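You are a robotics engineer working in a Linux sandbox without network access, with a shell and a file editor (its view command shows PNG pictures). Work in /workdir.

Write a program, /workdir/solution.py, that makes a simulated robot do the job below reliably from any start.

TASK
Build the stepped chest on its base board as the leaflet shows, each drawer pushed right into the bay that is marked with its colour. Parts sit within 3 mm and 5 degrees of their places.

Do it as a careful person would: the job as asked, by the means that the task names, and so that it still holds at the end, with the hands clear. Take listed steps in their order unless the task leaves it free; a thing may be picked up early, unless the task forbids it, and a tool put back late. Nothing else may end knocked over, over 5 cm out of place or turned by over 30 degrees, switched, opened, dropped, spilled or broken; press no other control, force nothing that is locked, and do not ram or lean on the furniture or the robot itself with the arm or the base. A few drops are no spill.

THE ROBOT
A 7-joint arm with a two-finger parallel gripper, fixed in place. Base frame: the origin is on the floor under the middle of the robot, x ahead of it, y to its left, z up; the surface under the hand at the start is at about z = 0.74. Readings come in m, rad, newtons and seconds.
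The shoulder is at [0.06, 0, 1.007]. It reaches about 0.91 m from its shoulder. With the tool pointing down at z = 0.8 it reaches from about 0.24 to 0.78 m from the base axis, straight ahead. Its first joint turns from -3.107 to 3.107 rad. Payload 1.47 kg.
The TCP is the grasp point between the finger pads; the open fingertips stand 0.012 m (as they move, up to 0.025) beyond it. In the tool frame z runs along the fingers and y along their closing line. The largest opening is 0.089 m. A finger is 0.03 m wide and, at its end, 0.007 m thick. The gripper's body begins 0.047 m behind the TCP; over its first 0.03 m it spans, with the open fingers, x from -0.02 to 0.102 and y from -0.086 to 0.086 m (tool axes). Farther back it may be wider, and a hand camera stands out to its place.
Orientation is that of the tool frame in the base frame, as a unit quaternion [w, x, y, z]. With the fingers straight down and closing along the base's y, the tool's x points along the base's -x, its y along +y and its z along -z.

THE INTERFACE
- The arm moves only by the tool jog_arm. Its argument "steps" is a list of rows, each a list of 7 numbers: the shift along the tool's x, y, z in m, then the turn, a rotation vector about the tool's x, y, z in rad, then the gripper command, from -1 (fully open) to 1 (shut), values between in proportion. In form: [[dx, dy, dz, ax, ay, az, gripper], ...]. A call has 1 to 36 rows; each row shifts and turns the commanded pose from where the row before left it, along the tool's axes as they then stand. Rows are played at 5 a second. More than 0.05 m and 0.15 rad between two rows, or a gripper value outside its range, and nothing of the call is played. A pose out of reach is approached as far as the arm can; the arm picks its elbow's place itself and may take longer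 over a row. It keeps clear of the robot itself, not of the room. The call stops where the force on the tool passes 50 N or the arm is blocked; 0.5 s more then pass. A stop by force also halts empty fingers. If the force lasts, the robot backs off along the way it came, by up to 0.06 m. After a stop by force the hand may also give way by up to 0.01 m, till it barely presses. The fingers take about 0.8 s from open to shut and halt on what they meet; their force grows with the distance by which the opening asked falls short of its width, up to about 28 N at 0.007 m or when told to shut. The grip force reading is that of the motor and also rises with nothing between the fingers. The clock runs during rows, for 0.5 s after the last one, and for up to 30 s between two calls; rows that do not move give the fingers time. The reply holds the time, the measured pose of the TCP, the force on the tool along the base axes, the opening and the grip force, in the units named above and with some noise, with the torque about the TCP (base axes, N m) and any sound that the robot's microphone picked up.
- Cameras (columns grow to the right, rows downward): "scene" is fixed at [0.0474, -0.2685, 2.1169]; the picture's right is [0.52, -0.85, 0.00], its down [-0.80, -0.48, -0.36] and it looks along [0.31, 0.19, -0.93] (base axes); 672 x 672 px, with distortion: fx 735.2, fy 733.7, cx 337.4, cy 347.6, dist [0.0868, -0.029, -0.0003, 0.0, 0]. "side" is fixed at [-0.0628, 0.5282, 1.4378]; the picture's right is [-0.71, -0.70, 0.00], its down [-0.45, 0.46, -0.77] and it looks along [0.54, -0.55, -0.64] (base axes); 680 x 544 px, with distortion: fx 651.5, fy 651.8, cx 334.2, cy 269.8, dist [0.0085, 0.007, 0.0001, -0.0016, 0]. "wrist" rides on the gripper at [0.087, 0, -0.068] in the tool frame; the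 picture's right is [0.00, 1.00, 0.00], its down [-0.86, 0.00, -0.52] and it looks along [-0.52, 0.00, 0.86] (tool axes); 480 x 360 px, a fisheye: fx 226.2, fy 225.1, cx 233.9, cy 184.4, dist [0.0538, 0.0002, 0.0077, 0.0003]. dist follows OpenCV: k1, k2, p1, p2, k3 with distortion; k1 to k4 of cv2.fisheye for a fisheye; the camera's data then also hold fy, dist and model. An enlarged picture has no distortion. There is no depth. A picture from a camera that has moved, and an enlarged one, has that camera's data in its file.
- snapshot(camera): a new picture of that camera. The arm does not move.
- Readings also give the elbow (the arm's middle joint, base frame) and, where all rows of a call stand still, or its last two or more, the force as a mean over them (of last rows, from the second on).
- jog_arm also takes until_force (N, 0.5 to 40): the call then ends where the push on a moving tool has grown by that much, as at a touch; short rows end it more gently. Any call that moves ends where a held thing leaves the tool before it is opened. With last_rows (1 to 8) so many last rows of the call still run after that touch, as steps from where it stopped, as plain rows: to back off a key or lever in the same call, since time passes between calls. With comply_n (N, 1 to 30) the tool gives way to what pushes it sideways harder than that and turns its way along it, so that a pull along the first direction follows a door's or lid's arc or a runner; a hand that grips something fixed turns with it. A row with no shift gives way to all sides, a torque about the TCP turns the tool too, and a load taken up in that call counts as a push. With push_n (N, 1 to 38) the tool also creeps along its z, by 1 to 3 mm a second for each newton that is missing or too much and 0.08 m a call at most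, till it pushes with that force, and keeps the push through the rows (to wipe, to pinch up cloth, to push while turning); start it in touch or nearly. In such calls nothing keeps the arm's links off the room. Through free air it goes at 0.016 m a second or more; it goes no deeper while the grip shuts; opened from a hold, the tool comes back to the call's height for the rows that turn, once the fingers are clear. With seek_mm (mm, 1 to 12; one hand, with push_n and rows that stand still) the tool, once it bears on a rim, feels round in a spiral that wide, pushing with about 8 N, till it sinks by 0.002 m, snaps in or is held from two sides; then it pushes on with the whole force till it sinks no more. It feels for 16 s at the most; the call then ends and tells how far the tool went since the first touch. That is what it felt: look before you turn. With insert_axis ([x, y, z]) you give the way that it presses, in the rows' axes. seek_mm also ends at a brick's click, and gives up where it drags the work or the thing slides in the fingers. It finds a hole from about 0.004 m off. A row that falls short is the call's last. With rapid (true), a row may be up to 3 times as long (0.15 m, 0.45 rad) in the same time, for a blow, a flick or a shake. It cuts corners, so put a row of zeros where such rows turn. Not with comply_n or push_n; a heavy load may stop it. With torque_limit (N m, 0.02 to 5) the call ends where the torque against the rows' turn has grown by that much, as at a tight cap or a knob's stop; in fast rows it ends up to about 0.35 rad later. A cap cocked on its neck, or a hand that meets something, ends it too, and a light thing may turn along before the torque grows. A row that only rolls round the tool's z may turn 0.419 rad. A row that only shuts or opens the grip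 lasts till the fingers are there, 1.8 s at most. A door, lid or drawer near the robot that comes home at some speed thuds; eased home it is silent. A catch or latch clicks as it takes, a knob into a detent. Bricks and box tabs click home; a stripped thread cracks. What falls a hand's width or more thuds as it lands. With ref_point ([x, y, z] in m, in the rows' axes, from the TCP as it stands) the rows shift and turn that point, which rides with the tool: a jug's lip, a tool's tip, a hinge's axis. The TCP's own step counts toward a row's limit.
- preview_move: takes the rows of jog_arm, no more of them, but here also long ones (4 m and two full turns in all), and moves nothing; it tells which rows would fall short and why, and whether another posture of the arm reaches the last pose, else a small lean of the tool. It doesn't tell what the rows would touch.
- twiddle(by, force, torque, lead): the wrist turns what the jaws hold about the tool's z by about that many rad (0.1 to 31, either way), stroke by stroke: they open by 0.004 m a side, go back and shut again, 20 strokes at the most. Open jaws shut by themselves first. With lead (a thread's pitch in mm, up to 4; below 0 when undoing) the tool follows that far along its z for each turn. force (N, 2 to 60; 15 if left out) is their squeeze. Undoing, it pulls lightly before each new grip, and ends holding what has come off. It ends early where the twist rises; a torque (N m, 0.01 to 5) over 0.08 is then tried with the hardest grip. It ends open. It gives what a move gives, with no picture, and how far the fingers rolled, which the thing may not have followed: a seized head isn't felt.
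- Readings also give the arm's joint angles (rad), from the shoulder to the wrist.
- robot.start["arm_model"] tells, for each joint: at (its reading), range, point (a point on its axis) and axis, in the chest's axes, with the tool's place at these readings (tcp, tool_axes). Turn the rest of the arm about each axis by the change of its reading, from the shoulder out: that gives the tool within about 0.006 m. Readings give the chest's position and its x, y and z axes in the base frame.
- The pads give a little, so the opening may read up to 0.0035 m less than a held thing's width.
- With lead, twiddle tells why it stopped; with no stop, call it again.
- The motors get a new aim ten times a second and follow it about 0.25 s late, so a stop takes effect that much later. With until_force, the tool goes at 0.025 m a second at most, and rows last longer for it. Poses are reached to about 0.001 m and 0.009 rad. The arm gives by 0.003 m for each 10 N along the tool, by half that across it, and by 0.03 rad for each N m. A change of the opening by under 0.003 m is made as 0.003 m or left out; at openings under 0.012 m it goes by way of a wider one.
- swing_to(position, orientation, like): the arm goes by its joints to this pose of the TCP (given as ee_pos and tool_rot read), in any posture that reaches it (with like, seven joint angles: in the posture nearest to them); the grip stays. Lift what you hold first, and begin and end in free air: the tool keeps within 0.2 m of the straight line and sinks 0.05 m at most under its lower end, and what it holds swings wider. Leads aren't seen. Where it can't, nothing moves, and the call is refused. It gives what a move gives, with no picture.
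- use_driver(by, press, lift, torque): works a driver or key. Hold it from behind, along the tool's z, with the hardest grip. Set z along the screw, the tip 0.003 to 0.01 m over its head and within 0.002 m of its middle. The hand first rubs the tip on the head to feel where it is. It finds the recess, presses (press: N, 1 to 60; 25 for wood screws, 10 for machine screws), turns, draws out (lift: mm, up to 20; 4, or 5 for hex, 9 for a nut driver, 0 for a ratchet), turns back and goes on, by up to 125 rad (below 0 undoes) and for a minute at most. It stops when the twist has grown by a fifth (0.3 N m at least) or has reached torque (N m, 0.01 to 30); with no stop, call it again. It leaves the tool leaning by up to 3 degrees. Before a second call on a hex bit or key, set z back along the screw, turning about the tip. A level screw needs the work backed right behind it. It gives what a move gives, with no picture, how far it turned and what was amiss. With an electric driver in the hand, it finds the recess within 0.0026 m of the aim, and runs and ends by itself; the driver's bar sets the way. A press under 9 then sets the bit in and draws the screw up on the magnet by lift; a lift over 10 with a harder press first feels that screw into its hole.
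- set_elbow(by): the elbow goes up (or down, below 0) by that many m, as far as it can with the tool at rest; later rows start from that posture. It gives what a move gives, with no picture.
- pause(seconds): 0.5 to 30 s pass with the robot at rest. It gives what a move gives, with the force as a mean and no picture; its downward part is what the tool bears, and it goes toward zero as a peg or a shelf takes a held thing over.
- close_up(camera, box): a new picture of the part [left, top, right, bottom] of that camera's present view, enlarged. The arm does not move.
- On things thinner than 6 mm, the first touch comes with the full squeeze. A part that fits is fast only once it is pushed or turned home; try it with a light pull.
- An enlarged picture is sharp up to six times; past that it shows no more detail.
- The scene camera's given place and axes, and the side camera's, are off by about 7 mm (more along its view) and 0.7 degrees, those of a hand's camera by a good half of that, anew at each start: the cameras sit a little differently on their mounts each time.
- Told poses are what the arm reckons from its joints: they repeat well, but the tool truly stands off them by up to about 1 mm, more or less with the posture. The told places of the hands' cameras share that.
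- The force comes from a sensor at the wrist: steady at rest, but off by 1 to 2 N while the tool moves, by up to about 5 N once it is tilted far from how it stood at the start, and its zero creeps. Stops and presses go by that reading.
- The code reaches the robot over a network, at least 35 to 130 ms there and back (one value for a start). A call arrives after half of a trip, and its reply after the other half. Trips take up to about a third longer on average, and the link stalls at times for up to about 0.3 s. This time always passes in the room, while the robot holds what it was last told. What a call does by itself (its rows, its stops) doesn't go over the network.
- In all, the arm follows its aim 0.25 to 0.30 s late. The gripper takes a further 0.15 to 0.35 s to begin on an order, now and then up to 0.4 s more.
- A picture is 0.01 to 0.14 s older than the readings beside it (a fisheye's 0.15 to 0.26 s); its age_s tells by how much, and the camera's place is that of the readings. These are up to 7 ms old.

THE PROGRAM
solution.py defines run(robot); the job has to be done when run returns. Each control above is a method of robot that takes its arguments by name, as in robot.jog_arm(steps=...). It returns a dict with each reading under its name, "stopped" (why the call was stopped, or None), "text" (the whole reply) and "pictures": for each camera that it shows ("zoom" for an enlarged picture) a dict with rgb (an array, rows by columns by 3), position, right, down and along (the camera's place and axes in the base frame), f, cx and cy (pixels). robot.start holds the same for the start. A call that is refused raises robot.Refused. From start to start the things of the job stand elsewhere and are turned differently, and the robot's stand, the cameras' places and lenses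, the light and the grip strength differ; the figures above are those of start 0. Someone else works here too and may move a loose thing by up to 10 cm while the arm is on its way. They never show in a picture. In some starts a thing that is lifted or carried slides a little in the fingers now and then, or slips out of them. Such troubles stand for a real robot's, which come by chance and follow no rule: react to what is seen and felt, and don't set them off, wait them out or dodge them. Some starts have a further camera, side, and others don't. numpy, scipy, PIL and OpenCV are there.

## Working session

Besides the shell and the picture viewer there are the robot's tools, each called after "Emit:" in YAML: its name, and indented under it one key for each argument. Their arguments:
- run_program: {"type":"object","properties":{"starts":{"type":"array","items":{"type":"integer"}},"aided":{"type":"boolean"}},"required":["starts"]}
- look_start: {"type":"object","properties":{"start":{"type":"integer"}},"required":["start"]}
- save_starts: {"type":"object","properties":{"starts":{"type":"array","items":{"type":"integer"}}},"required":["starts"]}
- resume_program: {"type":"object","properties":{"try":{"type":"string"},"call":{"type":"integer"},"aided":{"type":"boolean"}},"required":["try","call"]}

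Start 0 reads:
time_s: 0.0
ee_pos: [0.454, 0.1009, 1.006]
tool_rot: [0.0, 0.001, 1.0, 0.0]
force: [0.0, 0.0, 0.0]
torque: [0.0, 0.0, 0.0]
grip_width: 0.0888
grasp_force: 0.0
joint angles: [1.611, -0.648, -1.091, 2.138, -0.576, 1.377, -2.396]
elbow: [0.1131, -0.155, 1.2548]
chest position: [0.0, -0.0, 1.0071]
chest axes: [[1.0, -0.0002, 0.0], [0.0002, 1.0, 0.0], [0.0, 0.0, 1.0]]
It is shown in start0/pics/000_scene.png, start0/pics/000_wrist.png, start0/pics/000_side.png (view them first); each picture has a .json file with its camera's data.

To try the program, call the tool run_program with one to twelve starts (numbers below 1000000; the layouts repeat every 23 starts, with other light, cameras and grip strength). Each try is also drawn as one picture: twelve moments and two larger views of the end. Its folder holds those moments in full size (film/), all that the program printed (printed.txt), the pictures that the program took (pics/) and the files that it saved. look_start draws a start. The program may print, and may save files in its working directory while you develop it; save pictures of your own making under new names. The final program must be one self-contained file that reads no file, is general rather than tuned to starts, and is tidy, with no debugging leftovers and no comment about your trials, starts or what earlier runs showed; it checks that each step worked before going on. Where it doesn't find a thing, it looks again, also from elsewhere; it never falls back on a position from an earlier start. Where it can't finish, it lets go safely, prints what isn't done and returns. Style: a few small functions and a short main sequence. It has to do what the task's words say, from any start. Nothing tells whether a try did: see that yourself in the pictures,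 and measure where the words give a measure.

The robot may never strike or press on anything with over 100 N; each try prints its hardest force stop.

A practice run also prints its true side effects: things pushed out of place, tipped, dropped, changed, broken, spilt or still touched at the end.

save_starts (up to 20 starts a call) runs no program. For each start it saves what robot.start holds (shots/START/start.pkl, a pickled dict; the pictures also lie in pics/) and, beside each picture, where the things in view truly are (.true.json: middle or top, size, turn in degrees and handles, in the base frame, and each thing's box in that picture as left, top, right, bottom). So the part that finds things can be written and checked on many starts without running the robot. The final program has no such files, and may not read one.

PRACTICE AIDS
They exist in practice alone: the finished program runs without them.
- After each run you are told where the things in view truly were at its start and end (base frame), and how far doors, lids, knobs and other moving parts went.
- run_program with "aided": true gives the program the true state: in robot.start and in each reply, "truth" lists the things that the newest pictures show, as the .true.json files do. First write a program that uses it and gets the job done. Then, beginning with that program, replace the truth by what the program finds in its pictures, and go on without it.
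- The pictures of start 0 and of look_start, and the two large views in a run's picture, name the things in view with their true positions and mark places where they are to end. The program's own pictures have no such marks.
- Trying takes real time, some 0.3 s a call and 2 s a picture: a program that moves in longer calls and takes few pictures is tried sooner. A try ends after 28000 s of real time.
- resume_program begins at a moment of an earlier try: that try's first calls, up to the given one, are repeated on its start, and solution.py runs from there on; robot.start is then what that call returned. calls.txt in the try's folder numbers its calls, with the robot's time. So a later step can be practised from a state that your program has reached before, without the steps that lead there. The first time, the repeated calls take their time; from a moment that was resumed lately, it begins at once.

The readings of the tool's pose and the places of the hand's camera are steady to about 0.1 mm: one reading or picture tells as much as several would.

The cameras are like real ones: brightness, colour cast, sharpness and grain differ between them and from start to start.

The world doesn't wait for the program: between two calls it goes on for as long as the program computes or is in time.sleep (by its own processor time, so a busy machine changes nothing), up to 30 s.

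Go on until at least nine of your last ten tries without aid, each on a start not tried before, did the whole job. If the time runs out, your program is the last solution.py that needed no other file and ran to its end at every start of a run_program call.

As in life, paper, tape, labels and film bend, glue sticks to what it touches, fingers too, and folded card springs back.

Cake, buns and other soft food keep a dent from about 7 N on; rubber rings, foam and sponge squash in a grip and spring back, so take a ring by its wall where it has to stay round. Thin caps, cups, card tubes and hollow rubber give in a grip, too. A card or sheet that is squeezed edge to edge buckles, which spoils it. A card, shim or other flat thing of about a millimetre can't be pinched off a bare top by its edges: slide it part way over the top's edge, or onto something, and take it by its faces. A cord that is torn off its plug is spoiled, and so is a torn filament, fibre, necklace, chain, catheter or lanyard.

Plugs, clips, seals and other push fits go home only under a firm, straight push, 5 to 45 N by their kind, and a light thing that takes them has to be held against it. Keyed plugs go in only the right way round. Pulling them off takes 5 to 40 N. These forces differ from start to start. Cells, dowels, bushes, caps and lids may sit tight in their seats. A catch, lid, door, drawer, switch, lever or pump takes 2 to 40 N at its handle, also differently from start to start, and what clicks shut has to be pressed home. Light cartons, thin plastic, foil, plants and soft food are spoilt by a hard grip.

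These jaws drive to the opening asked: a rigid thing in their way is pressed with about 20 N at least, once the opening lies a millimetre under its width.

```bash
cd /workdir; ls -laR . | head -50; cat start0/pics/*.json; nproc; free -g; python3 -V
```

```text
.:
total 16
drwxr-xr-x  4 agent agent 4096 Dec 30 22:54 .
drwxr-xr-x 22 root  root  4096 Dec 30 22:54 ..
drwxr-xr-x  2 agent agent 4096 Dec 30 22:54 pics
drwxr-xr-x  3 agent agent 4096 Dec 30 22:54 start0

./pics:
total 8
drwxr-xr-x 2 agent agent 4096 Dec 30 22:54 .
drwxr-xr-x 4 agent agent 4096 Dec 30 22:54 ..

./start0:
total 12
drwxr-xr-x 3 agent agent 4096 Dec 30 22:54 .
drwxr-xr-x 4 agent agent 4096 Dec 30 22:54 ..
drwxr-xr-x 2 agent agent 4096 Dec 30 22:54 pics

./start0/pics:
total 1476
drwxr-xr-x 2 agent agent   4096 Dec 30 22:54 .
drwxr-xr-x 3 agent agent   4096 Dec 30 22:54 ..
-rw-r--r-- 1 agent agent    274 Jan  1  1970 000_scene.json
-rw-r--r-- 1 agent agent 743931 Jan  1  1970 000_scene.png
-rw-r--r-- 1 agent agent    277 Jan  1  1970 000_side.json
-rw-r--r-- 1 agent agent 483116 Jan  1  1970 000_side.png
-rw-r--r-- 1 agent agent    272 Jan  1  1970 000_wrist.json
-rw-r--r-- 1 agent agent 258419 Jan  1  1970 000_wrist.png
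{"position": [0.0474, -0.2685, 2.1169], "right": [0.5196, -0.8544, 0.0], "down": [-0.7966, -0.4844, -0.3615], "along": [0.3089, 0.1878, -0.9324], "f": 735.2, "cx": 337.4, "cy": 347.6, "fy": 733.7, "dist": [0.0868, -0.029, -0.0003, 0.0, 0], "model": "radial", "age_s": 0.049}{"position": [-0.0628, 0.5282, 1.4378], "right": [-0.7146, -0.6995, 0.0], "down": [-0.4481, 0.4578, -0.7678], "along": [0.5371, -0.5487, -0.6406], "f": 651.5, "cx": 334.2, "cy": 269.8, "fy": 651.8, "dist": [0.0085, 0.007, 0.0001, -0.0016, 0], "model": "radial", "age_s": 0.022}{"position": [0.3676, 0.1011, 1.0743], "right": [0.0018, 1.0, -0.0001], "down": [0.8557, -0.0015, 0.5176], "along": [0.5176, -0.0009, -0.8557], "f": 226.2, "cx": 233.9, "cy": 184.4, "fy": 225.1, "dist": [0.0538, 0.0002, 0.0077, 0.0003], "model": "fisheye", "age_s": 0.251}2
               total        used        free      shared  buff/cache   available
Mem:               3           0           3           0           0           3
Swap:              0           0           0
Python 3.13.15
```

View /workdir/start0/pics/000_scene.png

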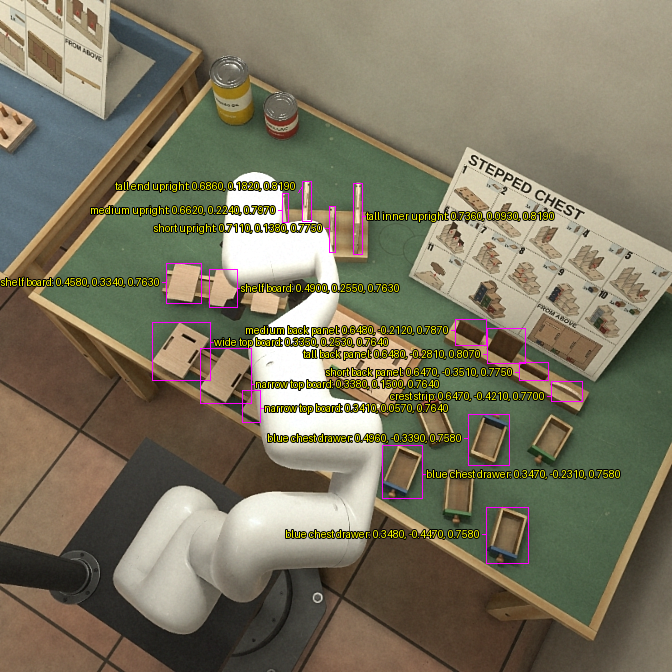

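View /workdir/start0/pics/000_wrist.png

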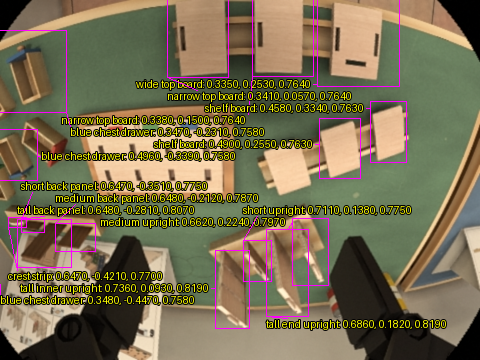

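View /workdir/start0/pics/000_side.png

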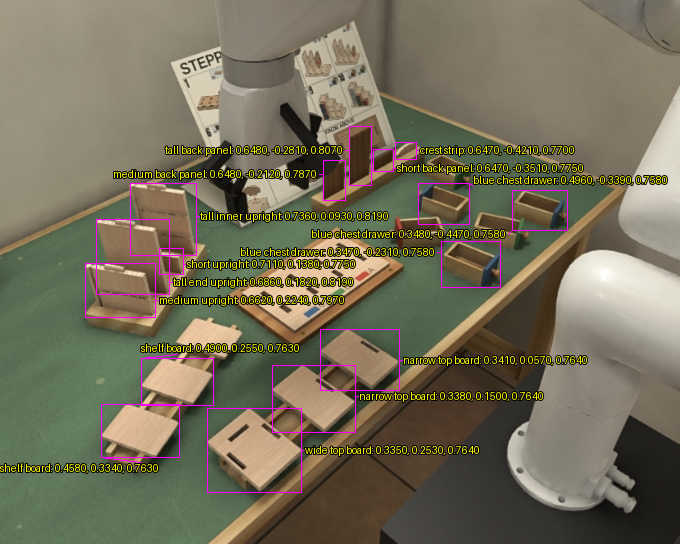

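Emit:
save_starts:
  starts: [0,1,2,3,4,5,6,7,8,9,10,11]

```text
shots/0: start.pkl, pics/000_scene.true.json, pics/000_wrist.true.json, pics/000_side.true.json
shots/1: start.pkl, pics/000_scene.true.json, pics/000_wrist.true.json, pics/000_side.true.json
shots/2: start.pkl, pics/000_scene.true.json, pics/000_wrist.true.json, pics/000_side.true.json
shots/3: start.pkl, pics/000_scene.true.json, pics/000_wrist.true.json, pics/000_side.true.json
shots/4: start.pkl, pics/000_scene.true.json, pics/000_wrist.true.json, pics/000_side.true.json
shots/5: start.pkl, pics/000_scene.true.json, pics/000_wrist.true.json, pics/000_side.true.json
shots/6: start.pkl, pics/000_scene.true.json, pics/000_wrist.true.json, pics/000_side.true.json
shots/7: start.pkl, pics/000_scene.true.json, pics/000_wrist.true.json, pics/000_side.true.json
shots/8: start.pkl, pics/000_scene.true.json, pics/000_wrist.true.json, pics/000_side.true.json
shots/9: start.pkl, pics/000_scene.true.json, pics/000_wrist.true.json, pics/000_side.true.json
shots/10: start.pkl, pics/000_scene.true.json, pics/000_wrist.true.json, pics/000_side.true.json
shots/11: start.pkl, pics/000_scene.true.json, pics/000_wrist.true.json, pics/000_side.true.json
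```

```bash
cd /workdir; ls -R shots/0; for f in shots/0/pics/*.true.json; do echo $f; cat $f; echo; done; python3 -c "
import pickle
d=pickle.load(open('shots/0/start.pkl','rb'))
for k,v in d.items():
    if k=='pictures':
        for c,p in v.items(): print(c,{a:(b if a!='rgb' else b.shape) for a,b in p.items()})
    else: print(k,v)
"; pip list 2>/dev/null
```

```text
shots/0:
pics
start.pkl

shots/0/pics:
000_scene.json
000_scene.png
000_scene.true.json
000_side.json
000_side.png
000_side.true.json
000_wrist.json
000_wrist.png
000_wrist.true.json
shots/0/pics/000_scene.true.json
{"time_s": 0.0, "things": [{"name": "tall end upright", "centre": [0.686, 0.182, 0.819], "size": [0.009, 0.09, 0.146], "yaw": -61.0, "tilt": 0, "foot_top_z": [0.746, 0.892], "box": [302, 181, 311, 221]}, {"name": "tall inner upright", "centre": [0.736, 0.093, 0.819], "size": [0.013, 0.09, 0.146], "yaw": -61.0, "tilt": 0, "foot_top_z": [0.746, 0.892], "box": [353, 183, 362, 254]}, {"name": "medium upright", "centre": [0.662, 0.224, 0.797], "size": [0.013, 0.09, 0.102], "yaw": -61.0, "tilt": 0, "foot_top_z": [0.746, 0.848], "box": [282, 193, 288, 222]}, {"name": "short upright", "centre": [0.711, 0.138, 0.775], "size": [0.009, 0.09, 0.058], "yaw": -61.0, "tilt": 0, "foot_top_z": [0.746, 0.804], "box": [329, 206, 335, 252]}, {"name": "tall back panel", "centre": [0.648, -0.281, 0.807], "size": [0.053, 0.004, 0.126], "yaw": -90.0, "tilt": 0, "foot_top_z": [0.744, 0.869], "box": [487, 328, 525, 363]}, {"name": "medium back panel", "centre": [0.648, -0.212, 0.787], "size": [0.053, 0.004, 0.082], "yaw": -90.0, "tilt": 0, "foot_top_z": [0.746, 0.827], "box": [455, 319, 486, 345]}, {"name": "short back panel", "centre": [0.647, -0.351, 0.775], "size": [0.053, 0.004, 0.038], "yaw": -90.0, "tilt": 0,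 "foot_top_z": [0.756, 0.793], "box": [519, 362, 548, 380]}, {"name": "wide top board", "centre": [0.335, 0.253, 0.764], "size": [0.069, 0.094, 0.008], "yaw": -88.0, "tilt": 0, "foot_top_z": [0.76, 0.768], "box": [152, 322, 210, 380]}, {"name": "narrow top board", "centre": [0.338, 0.15, 0.764], "size": [0.058, 0.094, 0.008], "yaw": -88.0, "tilt": 0, "foot_top_z": [0.76, 0.768], "box": [200, 348, 251, 403]}, {"name": "narrow top board", "centre": [0.341, 0.057, 0.764], "size": [0.058, 0.094, 0.008], "yaw": -88.0, "tilt": 0, "foot_top_z": [0.76, 0.768], "box": [242, 390, 260, 422]}, {"name": "crest strip", "centre": [0.647, -0.421, 0.77], "size": [0.06, 0.006, 0.03], "yaw": -90.0, "tilt": 0, "foot_top_z": [0.755, 0.785], "box": [551, 381, 582, 401]}, {"name": "blue chest drawer", "centre": [0.496, -0.339, 0.758], "size": [0.047, 0.092, 0.037], "yaw": 99.0, "tilt": 0, "foot_top_z": [0.74, 0.777], "box": [468, 414, 509, 465]}, {"name": "shelf board", "centre": [0.458, 0.334, 0.763], "size": [0.053, 0.079, 0.006], "yaw": -68.0, "tilt": 0, "foot_top_z": [0.76, 0.766], "box": [166, 263, 201, 303]}, {"name": "blue chest drawer", "centre": [0.347, -0.231, 0.758], "size": [0.047, 0.092, 0.037], "yaw": -82.0, "tilt": 0, "foot_top_z": [0.74, 0.777], "box": [382, 445, 422, 498]}, {"name": "shelf board", "centre": [0.49, 0.255, 0.763], "size": [0.053, 0.079, 0.006], "yaw": -68.0, "tilt": 0, "foot_top_z": [0.76, 0.766], "box": [209, 269, 237, 307]}, {"name": "blue chest drawer", "centre": [0.348, -0.447, 0.758], "size": [0.047, 0.092, 0.037], "yaw": -79.0, "tilt": 0, "foot_top_z": [0.74, 0.777], "box": [486, 507, 528, 563]}]}
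shots/0/pics/000_side.true.json
{"time_s": 0.0, "things": [{"name": "tall end upright", "centre": [0.686, 0.182, 0.819], "size": [0.009, 0.09, 0.146], "yaw": -61.0, "tilt": 0, "foot_top_z": [0.746, 0.892], "box": [96, 219, 169, 294]}, {"name": "tall inner upright", "centre": [0.736, 0.093, 0.819], "size": [0.013, 0.09, 0.146], "yaw": -61.0, "tilt": 0, "foot_top_z": [0.746, 0.892], "box": [130, 183, 196, 255]}, {"name": "medium upright", "centre": [0.662, 0.224, 0.797], "size": [0.013, 0.09, 0.102], "yaw": -61.0, "tilt": 0, "foot_top_z": [0.746, 0.848], "box": [85, 263, 155, 317]}, {"name": "short upright", "centre": [0.711, 0.138, 0.775], "size": [0.009, 0.09, 0.058], "yaw": -61.0, "tilt": 0, "foot_top_z": [0.746, 0.804], "box": [159, 248, 183, 274]}, {"name": "tall back panel", "centre": [0.648, -0.281, 0.807], "size": [0.053, 0.004, 0.126], "yaw": -90.0, "tilt": 0, "foot_top_z": [0.744, 0.869], "box": [349, 126, 371, 185]}, {"name": "medium back panel", "centre": [0.648, -0.212, 0.787], "size": [0.053, 0.004, 0.082], "yaw": -90.0, "tilt": 0, "foot_top_z": [0.746, 0.827], "box": [323, 160, 345, 200]}, {"name": "short back panel", "centre": [0.647, -0.351, 0.775], "size": [0.053, 0.004, 0.038], "yaw": -90.0, "tilt": 0, "foot_top_z": [0.756, 0.793], "box": [373, 149, 393, 171]}, {"name": "wide top board", "centre": [0.335, 0.253, 0.764], "size": [0.069, 0.094, 0.008], "yaw": -88.0, "tilt": 0, "foot_top_z": [0.76, 0.768], "box": [207, 408, 301, 492]}, {"name": "narrow top board", "centre": [0.338, 0.15, 0.764], "size": [0.058, 0.094, 0.008], "yaw": -88.0, "tilt": 0, "foot_top_z": [0.76, 0.768], "box": [272, 365, 355, 432]}, {"name": "narrow top board", "centre": [0.341, 0.057, 0.764], "size": [0.058, 0.094, 0.008], "yaw": -88.0, "tilt": 0, "foot_top_z": [0.76, 0.768], "box":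 [320, 329, 399, 390]}, {"name": "crest strip", "centre": [0.647, -0.421, 0.77], "size": [0.06, 0.006, 0.03], "yaw": -90.0, "tilt": 0, "foot_top_z": [0.755, 0.785], "box": [395, 142, 416, 159]}, {"name": "blue chest drawer", "centre": [0.496, -0.339, 0.758], "size": [0.047, 0.092, 0.037], "yaw": 99.0, "tilt": 0, "foot_top_z": [0.74, 0.777], "box": [418, 183, 469, 224]}, {"name": "shelf board", "centre": [0.458, 0.334, 0.763], "size": [0.053, 0.079, 0.006], "yaw": -68.0, "tilt": 0, "foot_top_z": [0.76, 0.766], "box": [101, 404, 179, 457]}, {"name": "blue chest drawer", "centre": [0.347, -0.231, 0.758], "size": [0.047, 0.092, 0.037], "yaw": -82.0, "tilt": 0, "foot_top_z": [0.74, 0.777], "box": [441, 241, 500, 287]}, {"name": "shelf board", "centre": [0.49, 0.255, 0.763], "size": [0.053, 0.079, 0.006], "yaw": -68.0, "tilt": 0, "foot_top_z": [0.76, 0.766], "box": [141, 358, 213, 405]}, {"name": "blue chest drawer", "centre": [0.348, -0.447, 0.758], "size": [0.047, 0.092, 0.037], "yaw": -79.0, "tilt": 0, "foot_top_z": [0.74, 0.777], "box": [512, 190, 567, 230]}]}
shots/0/pics/000_wrist.true.json
{"time_s": 0.0, "things": [{"name": "tall end upright", "centre": [0.686, 0.182, 0.819], "size": [0.009, 0.09, 0.146], "yaw": -61.0, "tilt": 0, "foot_top_z": [0.746, 0.892], "box": [266, 229, 308, 316]}, {"name": "tall inner upright", "centre": [0.736, 0.093, 0.819], "size": [0.013, 0.09, 0.146], "yaw": -61.0, "tilt": 0, "foot_top_z": [0.746, 0.892], "box": [215, 250, 249, 328]}, {"name": "medium upright", "centre": [0.662, 0.224, 0.797], "size": [0.013, 0.09, 0.102], "yaw": -61.0, "tilt": 0, "foot_top_z": [0.746, 0.848], "box": [292, 218, 328, 285]}, {"name": "short upright", "centre": [0.711, 0.138, 0.775], "size": [0.009, 0.09, 0.058], "yaw": -61.0, "tilt": 0, "foot_top_z": [0.746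, 0.804], "box": [243, 240, 271, 281]}, {"name": "tall back panel", "centre": [0.648, -0.281, 0.807], "size": [0.053, 0.004, 0.126], "yaw": -90.0, "tilt": 0, "foot_top_z": [0.744, 0.869], "box": [17, 219, 71, 267]}, {"name": "medium back panel", "centre": [0.648, -0.212, 0.787], "size": [0.053, 0.004, 0.082], "yaw": -90.0, "tilt": 0, "foot_top_z": [0.746, 0.827], "box": [55, 223, 95, 251]}, {"name": "short back panel", "centre": [0.647, -0.351, 0.775], "size": [0.053, 0.004, 0.038], "yaw": -90.0, "tilt": 0, "foot_top_z": [0.756, 0.793], "box": [21, 219, 44, 232]}, {"name": "wide top board", "centre": [0.335, 0.253, 0.764], "size": [0.069, 0.094, 0.008], "yaw": -88.0, "tilt": 0, "foot_top_z": [0.76, 0.768], "box": [317, -3, 399, 86]}, {"name": "narrow top board", "centre": [0.338, 0.15, 0.764], "size": [0.058, 0.094, 0.008], "yaw": -88.0, "tilt": 0, "foot_top_z": [0.76, 0.768], "box": [252, -5, 313, 76]}, {"name": "narrow top board", "centre": [0.341, 0.057, 0.764], "size": [0.058, 0.094, 0.008], "yaw": -88.0, "tilt": 0, "foot_top_z": [0.76, 0.768], "box": [167, -3, 228, 77]}, {"name": "crest strip", "centre": [0.647, -0.421, 0.77], "size": [0.06, 0.006, 0.03], "yaw": -90.0, "tilt": 0, "foot_top_z": [0.755, 0.785], "box": [8, 217, 26, 227]}, {"name": "blue chest drawer", "centre": [0.496, -0.339, 0.758], "size": [0.047, 0.092, 0.037], "yaw": 99.0, "tilt": 0, "foot_top_z": [0.74, 0.777], "box": [-7, 129, 37, 180]}, {"name": "shelf board", "centre": [0.458, 0.334, 0.763], "size": [0.053, 0.079, 0.006], "yaw": -68.0, "tilt": 0, "foot_top_z": [0.76, 0.766], "box": [370, 101, 406, 162]}, {"name": "blue chest drawer", "centre": [0.347, -0.231, 0.758], "size": [0.047, 0.092, 0.037], "yaw": -82.0, "tilt": 0, "foot_top_z": [0.74, 0.777], "box": [-5, 30, 66, 112]}, {"name": "shelf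 board", "centre": [0.49, 0.255, 0.763], "size": [0.053, 0.079, 0.006], "yaw": -68.0, "tilt": 0, "foot_top_z": [0.76, 0.766], "box": [319, 118, 360, 178]}, {"name": "blue chest drawer", "centre": [0.348, -0.447, 0.758], "size": [0.047, 0.092, 0.037], "yaw": -79.0, "tilt": 0, "foot_top_z": [0.74, 0.777], "box": [-41, 65, -8, 122]}]}
stopped None
text time_s: 0.0
ee_pos: [0.454, 0.1009, 1.006]
tool_rot: [0.0, 0.001, 1.0, 0.0]
force: [0.0, 0.0, 0.0]
torque: [0.0, 0.0, 0.0]
grip_width: 0.0888
grasp_force: 0.0
joint angles: [1.611, -0.648, -1.091, 2.138, -0.576, 1.377, -2.396]
elbow: [0.1131, -0.155, 1.2548]
chest position: [0.0, -0.0, 1.0071]
chest axes: [[1.0, -0.0002, 0.0], [0.0002, 1.0, 0.0], [0.0, 0.0, 1.0]]
time_s 0.0
ee_pos [0.454, 0.1009, 1.006]
tool_rot [0.0, 0.001, 1.0, 0.0]
force [0.0, 0.0, 0.0]
torque [0.0, 0.0, 0.0]
grip_width 0.0888
grasp_force 0.0
joint angles [1.611, -0.648, -1.091, 2.138, -0.576, 1.377, -2.396]
elbow [0.1131, -0.155, 1.2548]
chest position [0.0, -0.0, 1.0071]
chest axes [[1.0, -0.0002, 0.0], [0.0002, 1.0, 0.0], [0.0, 0.0, 1.0]]
scene {'position': array([ 0.0474, -0.2685,  2.1169]), 'right': array([ 0.5196, -0.8544,  0.    ]), 'down': array([-0.7966, -0.4844, -0.3615]), 'along': array([ 0.3089,  0.1878, -0.9324]), 'f': 735.2, 'cx': 337.4, 'cy': 347.6, 'fy': 733.7, 'dist': array([ 0.0868, -0.029 , -0.0003,  0.    ,  0.    ]), 'model': 'radial', 'age_s': 0.049, 'rgb': (672, 672, 3)}
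wrist {'position': array([0.3676, 0.1011, 1.0743]), 'right': array([ 1.8e-03,  1.0e+00, -1.0e-04]), 'down': array([ 0.8557, -0.0015,  0.5176]), 'along': array([ 0.5176, -0.0009, -0.8557]), 'f': 226.2, 'cx': 233.9, 'cy': 184.4, 'fy': 225.1, 'dist': array([0.0538, 0.0002, 0.0077, 0.0003]), 'model': 'fisheye', 'age_s': 0.251, 'rgb': (360, 480, 3)}
side {'position': array([-0.0628,  0.5282,  1.4378]), 'right': array([-0.7146, -0.6995,  0.    ]), 'down': array([-0.4481,  0.4578, -0.7678]), 'along': array([ 0.5371, -0.5487, -0.6406]), 'f': 651.5, 'cx': 334.2, 'cy': 269.8, 'fy': 651.8, 'dist': array([ 0.0085,  0.007 ,  0.0001, -0.0016,  0.    ]), 'model': 'radial', 'age_s': 0.022, 'rgb': (544, 680, 3)}
arm_model {'at': [1.61164, -0.64752, -1.09135, 2.13733, -0.57631, 1.37637, -2.39669], 'range': [[-3.05433, 3.05433], [-2.02458, 2.05949], [-3.05433, 3.05433], [-0.05236, 3.15905], [-3.05433, 3.05433], [-1.65806, 3.10669], [-3.05433, 3.05433]], 'point': [[0.06, 0.0, 0.0], [0.06, 0.0, 0.0], [0.0672, -0.1766, 0.2337], [0.113, -0.1554, 0.2483], [0.3982, 0.0495, 0.2458], [0.3982, 0.0495, 0.2458], [0.454, 0.101, 0.1488]], 'axis': [[0.0, 0.0, 1.0], [-0.9992, -0.0408, 0.0], [0.0246, -0.6027, 0.7976], [-0.4898, 0.6882, 0.5352], [0.7221, 0.6642, -0.1933], [-0.6769, 0.7361, 0.0007], [-0.0007, 0.0004, -1.0]], 'slides': [False, False, False, False, False, False, False], 'tcp': [0.4539, 0.101, -0.001], 'tool_axes': [[-1.0, 0.0013, 0.0007], [0.0013, 1.0, 0.0004], [-0.0007, 0.0004, -1.0]]}
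```

```bash
cd /workdir; python3 - <<'E'
import cv2,numpy as np,glob
ims=[cv2.imread(f'shots/{i}/pics/000_scene.png') for i in range(12)]
print([i.shape for i in ims])
ims=[cv2.resize(i,(672,672)) for i in ims]
cv2.imwrite('m0.png',np.vstack([np.hstack(ims[0:3]),np.hstack(ims[3:6])]))
cv2.imwrite('m1.png',np.vstack([np.hstack(ims[6:9]),np.hstack(ims[9:12])]))
import scipy,PIL
print(cv2.__version__,np.__version__,scipy.__version__)
E
cat > solution.py <<'E'
def run(robot):
    r=robot.close_up(camera='scene',box=[400,140,672,390])
    print(r['text'])
    print({k:v for k,v in r['pictures']['zoom'].items() if k!='rgb'}, r['pictures']['zoom']['rgb'].shape)
    for b in ([410,150,530,270],[490,170,610,290],[560,210,672,330],[410,210,530,330],[500,260,620,380]):
        r=robot.close_up(camera='scene',box=b)
    r=robot.close_up(camera='side',box=[230,220,410,350])
    r=robot.close_up(camera='side',box=[70,170,230,340])
    r=robot.close_up(camera='side',box=[300,110,440,220])
    r=robot.close_up(camera='side',box=[390,150,570,290])
    r=robot.close_up(camera='side',box=[90,300,410,500])
    r=robot.close_up(camera='wrist',box=[70,90,250,220])
    print({k:v for k,v in r['pictures']['zoom'].items() if k!='rgb'}, r['pictures']['zoom']['rgb'].shape)
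    r=robot.jog_arm(steps=[[0,0,0,0,0,0,-1]])
    print(r['text'], r.keys(), r['pictures'].keys())
    print(r['truth'])
E
```

```text
[(672, 672, 3), (672, 672, 3), (672, 672, 3), (672, 672, 3), (672, 672, 3), (672, 672, 3), (672, 672, 3), (672, 672, 3), (672, 672, 3), (672, 672, 3), (672, 672, 3), (672, 672, 3)]
4.12.0 2.3.5 1.16.1
```

Emit:
run_program:
  starts: [0]
  aided: true

```text
start 0: the program ran to its end; ended at 1 s after 13 calls; force stops 0; side effects: none; picture: runs/002_start0/film.png
truly, at the start (base frame, m): tall end upright middle [0.686, 0.182, 0.819], turned -61.0 degrees; tall inner upright middle [0.736, 0.093, 0.819], turned -61.0 degrees; medium upright middle [0.662, 0.224, 0.797], turned -61.0 degrees; short upright middle [0.711, 0.138, 0.775], turned -61.0 degrees; tall back panel middle [0.648, -0.281, 0.807], turned -90.0 degrees; medium back panel middle [0.648, -0.212, 0.787], turned -90.0 degrees; short back panel middle [0.647, -0.351, 0.775], turned -90.0 degrees; wide top board middle [0.335, 0.253, 0.764], turned -88.0 degrees; narrow top board middle [0.338, 0.15, 0.764], turned -88.0 degrees; narrow top board middle [0.341, 0.057, 0.764], turned -88.0 degrees; crest strip middle [0.647, -0.421, 0.77], turned -90.0 degrees; blue chest drawer middle [0.496, -0.339, 0.758], turned 99.0 degrees; shelf board middle [0.458, 0.334, 0.763], turned -68.0 degrees; blue chest drawer middle [0.347, -0.231, 0.758], turned -82.0 degrees; shelf board middle [0.49, 0.255, 0.763], turned -68.0 degrees; blue chest drawer middle [0.348, -0.447, 0.758], turned -79.0 degrees
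truly, at the end (base frame, m): tall end upright middle [0.686, 0.182, 0.819], turned -61.0 degrees; tall inner upright middle [0.736, 0.093, 0.819], turned -61.0 degrees; medium upright middle [0.662, 0.224, 0.797], turned -61.0 degrees; short upright middle [0.711, 0.138, 0.775], turned -61.0 degrees; tall back panel middle [0.648, -0.281, 0.807], turned -90.0 degrees; medium back panel middle [0.648, -0.212, 0.787], turned -90.0 degrees; short back panel middle [0.647, -0.351, 0.775], turned -90.0 degrees; wide top board middle [0.335, 0.253, 0.764], turned -88.0 degrees; narrow top board middle [0.338, 0.15, 0.764], turned -88.0 degrees; narrow top board middle [0.341, 0.057, 0.764], turned -88.0 degrees; crest strip middle [0.647, -0.421, 0.77], turned -90.0 degrees; blue chest drawer middle [0.496, -0.339, 0.758], turned 99.0 degrees; shelf board middle [0.458, 0.334, 0.763], turned -68.0 degrees; blue chest drawer middle [0.347, -0.231, 0.758], turned -82.0 degrees; shelf board middle [0.49, 0.255, 0.763], turned -68.0 degrees; blue chest drawer middle [0.348, -0.447, 0.758], turned -79.0 degrees
ce', 'joint angles', 'elbow', "joints allow a turn about the tool's z of", 'chest position', 'chest axes', 'truth', 'pictures']) dict_keys([])
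[{'name': 'tall end upright', 'centre': [0.686, 0.182, 0.819], 'size': [0.009, 0.09, 0.146], 'yaw': -61.0, 'tilt': 0, 'foot_top_z': [0.746, 0.892]}, {'name': 'tall inner upright', 'centre': [0.736, 0.093, 0.819], 'size': [0.013, 0.09, 0.146], 'yaw': -61.0, 'tilt': 0, 'foot_top_z': [0.746, 0.892]}, {'name': 'medium upright', 'centre': [0.662, 0.224, 0.797], 'size': [0.013, 0.09, 0.102], 'yaw': -61.0, 'tilt': 0, 'foot_top_z': [0.746, 0.848]}, {'name': 'short upright', 'centre': [0.711, 0.138, 0.775], 'size': [0.009, 0.09, 0.058], 'yaw': -61.0, 'tilt': 0, 'foot_top_z': [0.746, 0.804]}, {'name': 'tall back panel', 'centre': [0.648, -0.281, 0.807], 'size': [0.053, 0.004, 0.126], 'yaw': -90.0, 'tilt': 0, 'foot_top_z': [0.744, 0.869]}, {'name': 'medium back panel', 'centre': [0.648, -0.212, 0.787], 'size': [0.053, 0.004, 0.082], 'yaw': -90.0, 'tilt': 0, 'foot_top_z': [0.746, 0.827]}, {'name': 'short back panel', 'centre': [0.647, -0.351, 0.775], 'size': [0.053, 0.004, 0.038], 'yaw': -90.0, 'tilt': 0, 'foot_top_z': [0.756, 0.793]}, {'name': 'wide top board', 'centre': [0.335, 0.253, 0.764], 'size': [0.069, 0.094, 0.008], 'yaw': -88.0, 'tilt': 0, 'foot_top_z': [0.76, 0.768]}, {'name': 'narrow top board', 'centre': [0.338, 0.15, 0.764], 'size': [0.058, 0.094, 0.008], 'yaw': -88.0, 'tilt': 0, 'foot_top_z': [0.76, 0.768]}, {'name': 'narrow top board', 'centre': [0.341, 0.057, 0.764], 'size': [0.058, 0.094, 0.008], 'yaw': -88.0, 'tilt': 0, 'foot_top_z': [0.76, 0.768]}, {'name': 'crest strip', 'centre': [0.647, -0.421, 0.77], 'size': [0.06, 0.006, 0.03], 'yaw': -90.0, 'tilt': 0, 'foot_top_z': [0.755, 0.785]}, {'name': 'blue chest drawer', 'centre': [0.496, -0.339, 0.758], 'size': [0.047, 0.092, 0.037], 'yaw': 99.0, 'tilt': 0, 'foot_top_z': [0.74, 0.777]}, {'name': 'shelf board', 'centre':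 [0.458, 0.334, 0.763], 'size': [0.053, 0.079, 0.006], 'yaw': -68.0, 'tilt': 0, 'foot_top_z': [0.76, 0.766]}, {'name': 'blue chest drawer', 'centre': [0.347, -0.231, 0.758], 'size': [0.047, 0.092, 0.037], 'yaw': -82.0, 'tilt': 0, 'foot_top_z': [0.74, 0.777]}, {'name': 'shelf board', 'centre': [0.49, 0.255, 0.763], 'size': [0.053, 0.079, 0.006], 'yaw': -68.0, 'tilt': 0, 'foot_top_z': [0.76, 0.766]}, {'name': 'blue chest drawer', 'centre': [0.348, -0.447, 0.758], 'size': [0.047, 0.092, 0.037], 'yaw': -79.0, 'tilt': 0, 'foot_top_z': [0.74, 0.777]}]
```

View /workdir/m0.png

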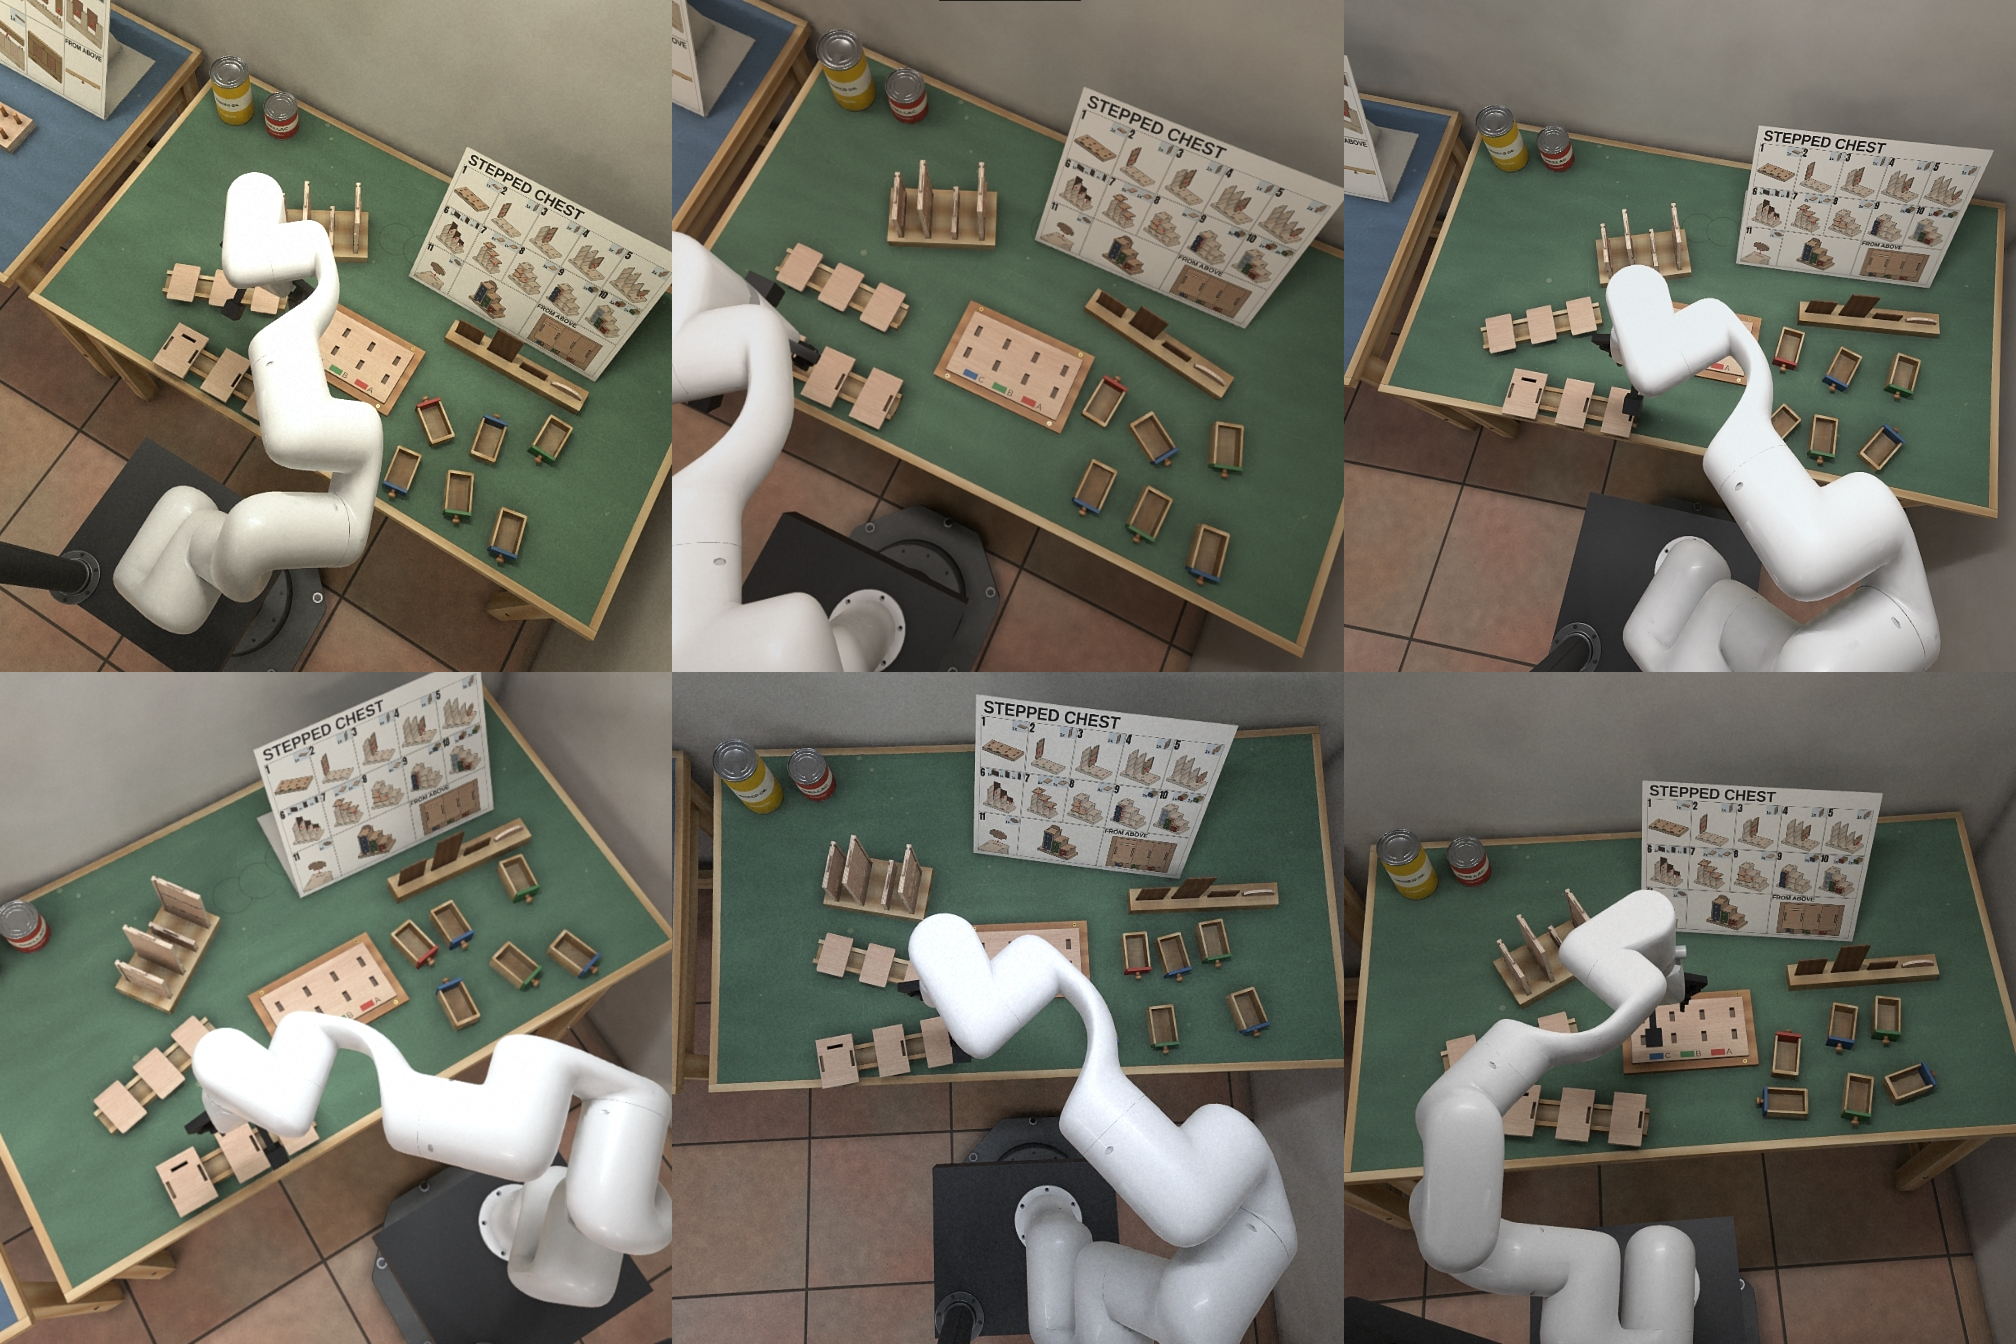

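View /workdir/m1.png

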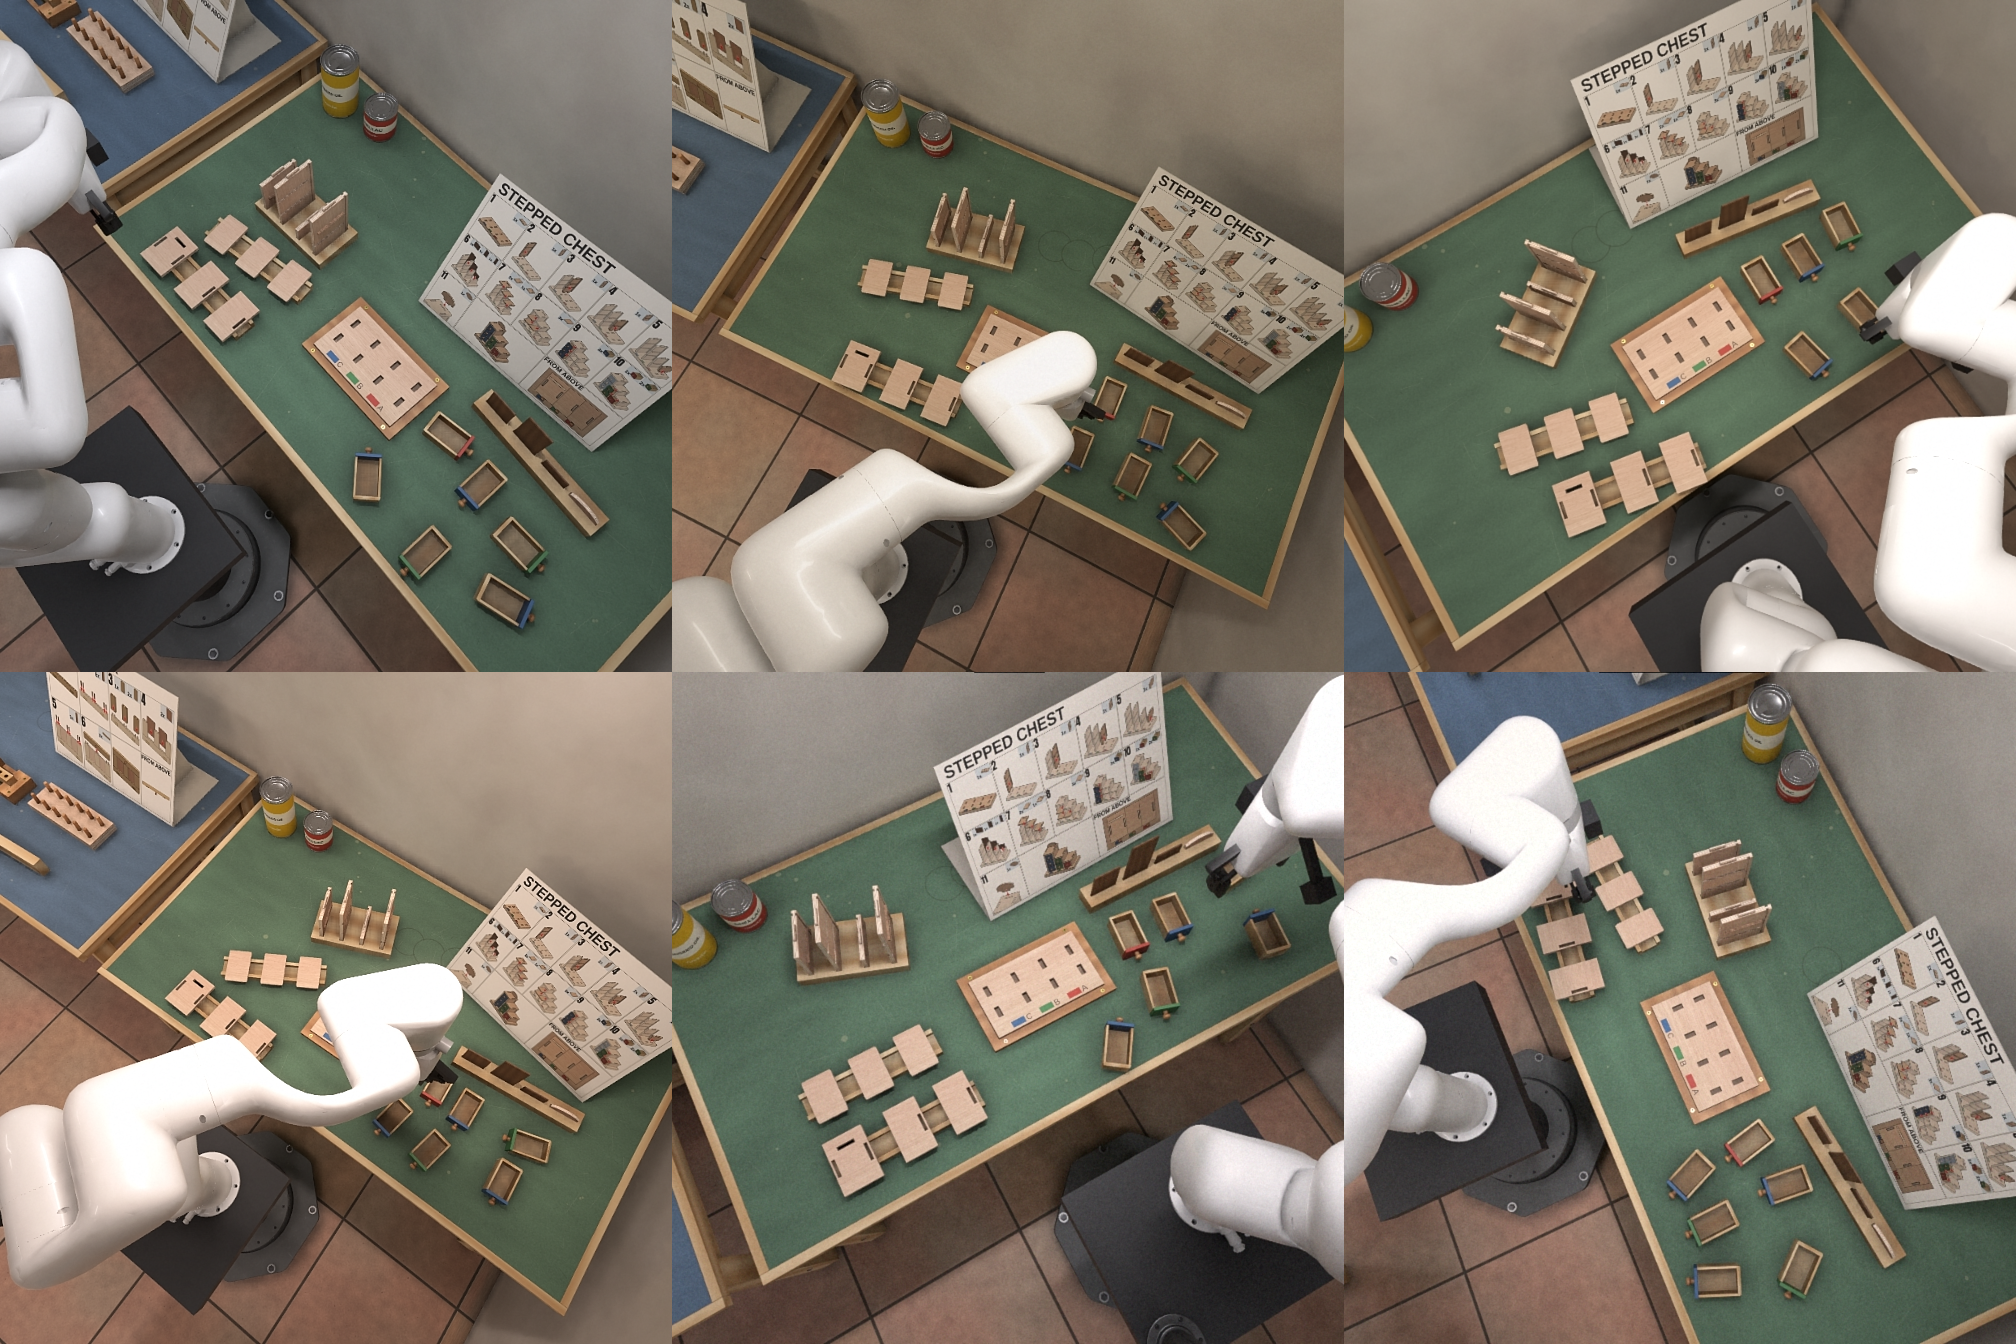

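```bash
cd /workdir; ls runs/002_start0 runs/002_start0/*/; head -c 3000 runs/002_start0/printed.txt; cat runs/002_start0/calls.txt
```

```text
runs/002_start0:
calls.txt
film
film.png
pics
printed.txt
solution.py

runs/002_start0/film/:
00_0s.png
01_0s.png
02_0s.png
03_0s.png
04_0s.png
05_0s.png
06_1s.png
07_1s.png
08_1s.png
09_1s.png
10_1s.png
11_1s.png

runs/002_start0/pics/:
000_scene.json
000_scene.png
000_side.json
000_side.png
000_wrist.json
000_wrist.png
001_zoom.json
001_zoom.png
002_zoom.json
002_zoom.png
003_zoom.json
003_zoom.png
004_zoom.json
004_zoom.png
005_zoom.json
005_zoom.png
006_zoom.json
006_zoom.png
007_zoom.json
007_zoom.png
008_zoom.json
008_zoom.png
009_zoom.json
009_zoom.png
010_zoom.json
010_zoom.png
011_zoom.json
011_zoom.png
012_zoom.json
012_zoom.png
2.52 times; it has an f, cx and cy of its own
{'position': array([ 0.0474, -0.2685,  2.1169]), 'right': array([ 0.5196, -0.8544,  0.    ]), 'down': array([-0.7966, -0.4844, -0.3615]), 'along': array([ 0.3089,  0.1878, -0.9324]), 'f': 1849.7, 'cx': -156.3, 'cy': 542.2, 'age_s': 0.033} (672, 672, 3)
{'position': array([0.3677, 0.1012, 1.0743]), 'right': array([1.6e-03, 1.0e+00, 2.0e-04]), 'down': array([ 0.8556, -0.0015,  0.5176]), 'along': array([ 5.176e-01, -6.000e-04, -8.556e-01]), 'f': 490.2, 'cx': 442.9, 'cy': 322.1, 'age_s': 0.256} (480, 480, 3)
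time_s: 1.4
ee_pos: [0.4539, 0.101, 1.006]
tool_rot: [0.0, 0.001, 1.0, 0.0]
force: [-0.2, 0.0, 0.0]
mean force: [-0.07, -0.07, -0.05]
torque: [0.01, -0.03, 0.0]
grip_width: 0.0888
grasp_force: 0.0
joint angles: [1.611, -0.648, -1.091, 2.138, -0.576, 1.377, -2.396]
elbow: [0.1131, -0.155, 1.2548]
joints allow a turn about the tool's z of: [5.934, -1.047]
chest position: [0.0, -0.0, 1.0071]
chest axes: [[1.0, 0.0, 0.0], [0.0, 1.0, 0.0], [0.0, 0.0, 1.0]] dict_keys(['stopped', 'text', 'time_s', 'ee_pos', 'tool_rot', 'force', 'mean force', 'torque', 'grip_width', 'grasp_force', 'joint angles', 'elbow', "joints allow a turn about the tool's z of", 'chest position', 'chest axes', 'truth', 'pictures']) dict_keys([])
[{'name': 'tall end upright', 'centre': [0.686, 0.182, 0.819], 'size': [0.009, 0.09, 0.146], 'yaw': -61.0, 'tilt': 0, 'foot_top_z': [0.746, 0.892]}, {'name': 'tall inner upright', 'centre': [0.736, 0.093, 0.819], 'size': [0.013, 0.09, 0.146], 'yaw': -61.0, 'tilt': 0, 'foot_top_z': [0.746, 0.892]}, {'name': 'medium upright', 'centre': [0.662, 0.224, 0.797], 'size': [0.013, 0.09, 0.102], 'yaw': -61.0, 'tilt': 0, 'foot_top_z': [0.746, 0.848]}, {'name': 'short upright', 'centre': [0.711, 0.138, 0.775], 'size': [0.009, 0.09, 0.058], 'yaw': -61.0, 'tilt': 0, 'foot_top_z': [0.746, 0.804]}, {'name': 'tall back panel', 'centre': [0.648, -0.281, 0.807], 'size': [0.053, 0.004, 0.126], 'yaw': -90.0, 'tilt': 0, 'foot_top_z': [0.744, 0.869]}, {'name': 'medium back panel', 'centre': [0.648, -0.212, 0.787], 'size': [0.053, 0.004, 0.082], 'yaw': -90.0, 'tilt': 0, 'foot_top_z': [0.746, 0.827]}, {'name': 'short back panel', 'centre': [0.647, -0.351, 0.775], 'size': [0.053, 0.004, 0.038], 'yaw': -90.0, 'tilt': 0, 'foot_top_z': [0.756, 0.793]}, {'name': 'wide top board', 'centre': [0.335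, 0.253, 0.764], 'size': [0.069, 0.094, 0.008], 'yaw': -88.0, 'tilt': 0, 'foot_top_z': [0.76, 0.768]}, {'name': 'narrow top board', 'centre': [0.338, 0.15, 0.764], 'size': [0.058, 0.094, 0.008], 'yaw': -88.0, 'tilt': 0, 'foot_top_z': [0.76, 0.768]}, {'name': 'narrow top board', 'centre': [0.341, 0.057, 0.764], 'size': [0.058, 0.094, 0.008], 'yaw': -88.0, 'tilt': 0, 'foot_top_z': [0.76, 0.768]}, {'name': 'crest strip', 'centre': [0.647, -0.421, 0.77], 'size': [0.06, 0.006, 0.03], 'yaw': -90.0, 'tilt': 0, 'foot_top_z': [0.755, 0.785]}, {'name': 'blue chest drawer', 'centre': [0.496, -0.339, 0.758], 'size': [0.047, 0.092, 0.037], 'yaw': 91 0.1 s close_up
2 0.1 s close_up
3 0.1 s close_up
4 0.2 s close_up
5 0.2 s close_up
6 0.3 s close_up
7 0.3 s close_up
8 0.4 s close_up
9 0.4 s close_up
10 0.5 s close_up
11 0.5 s close_up
12 0.6 s close_up
13 1.4 s jog_arm
```

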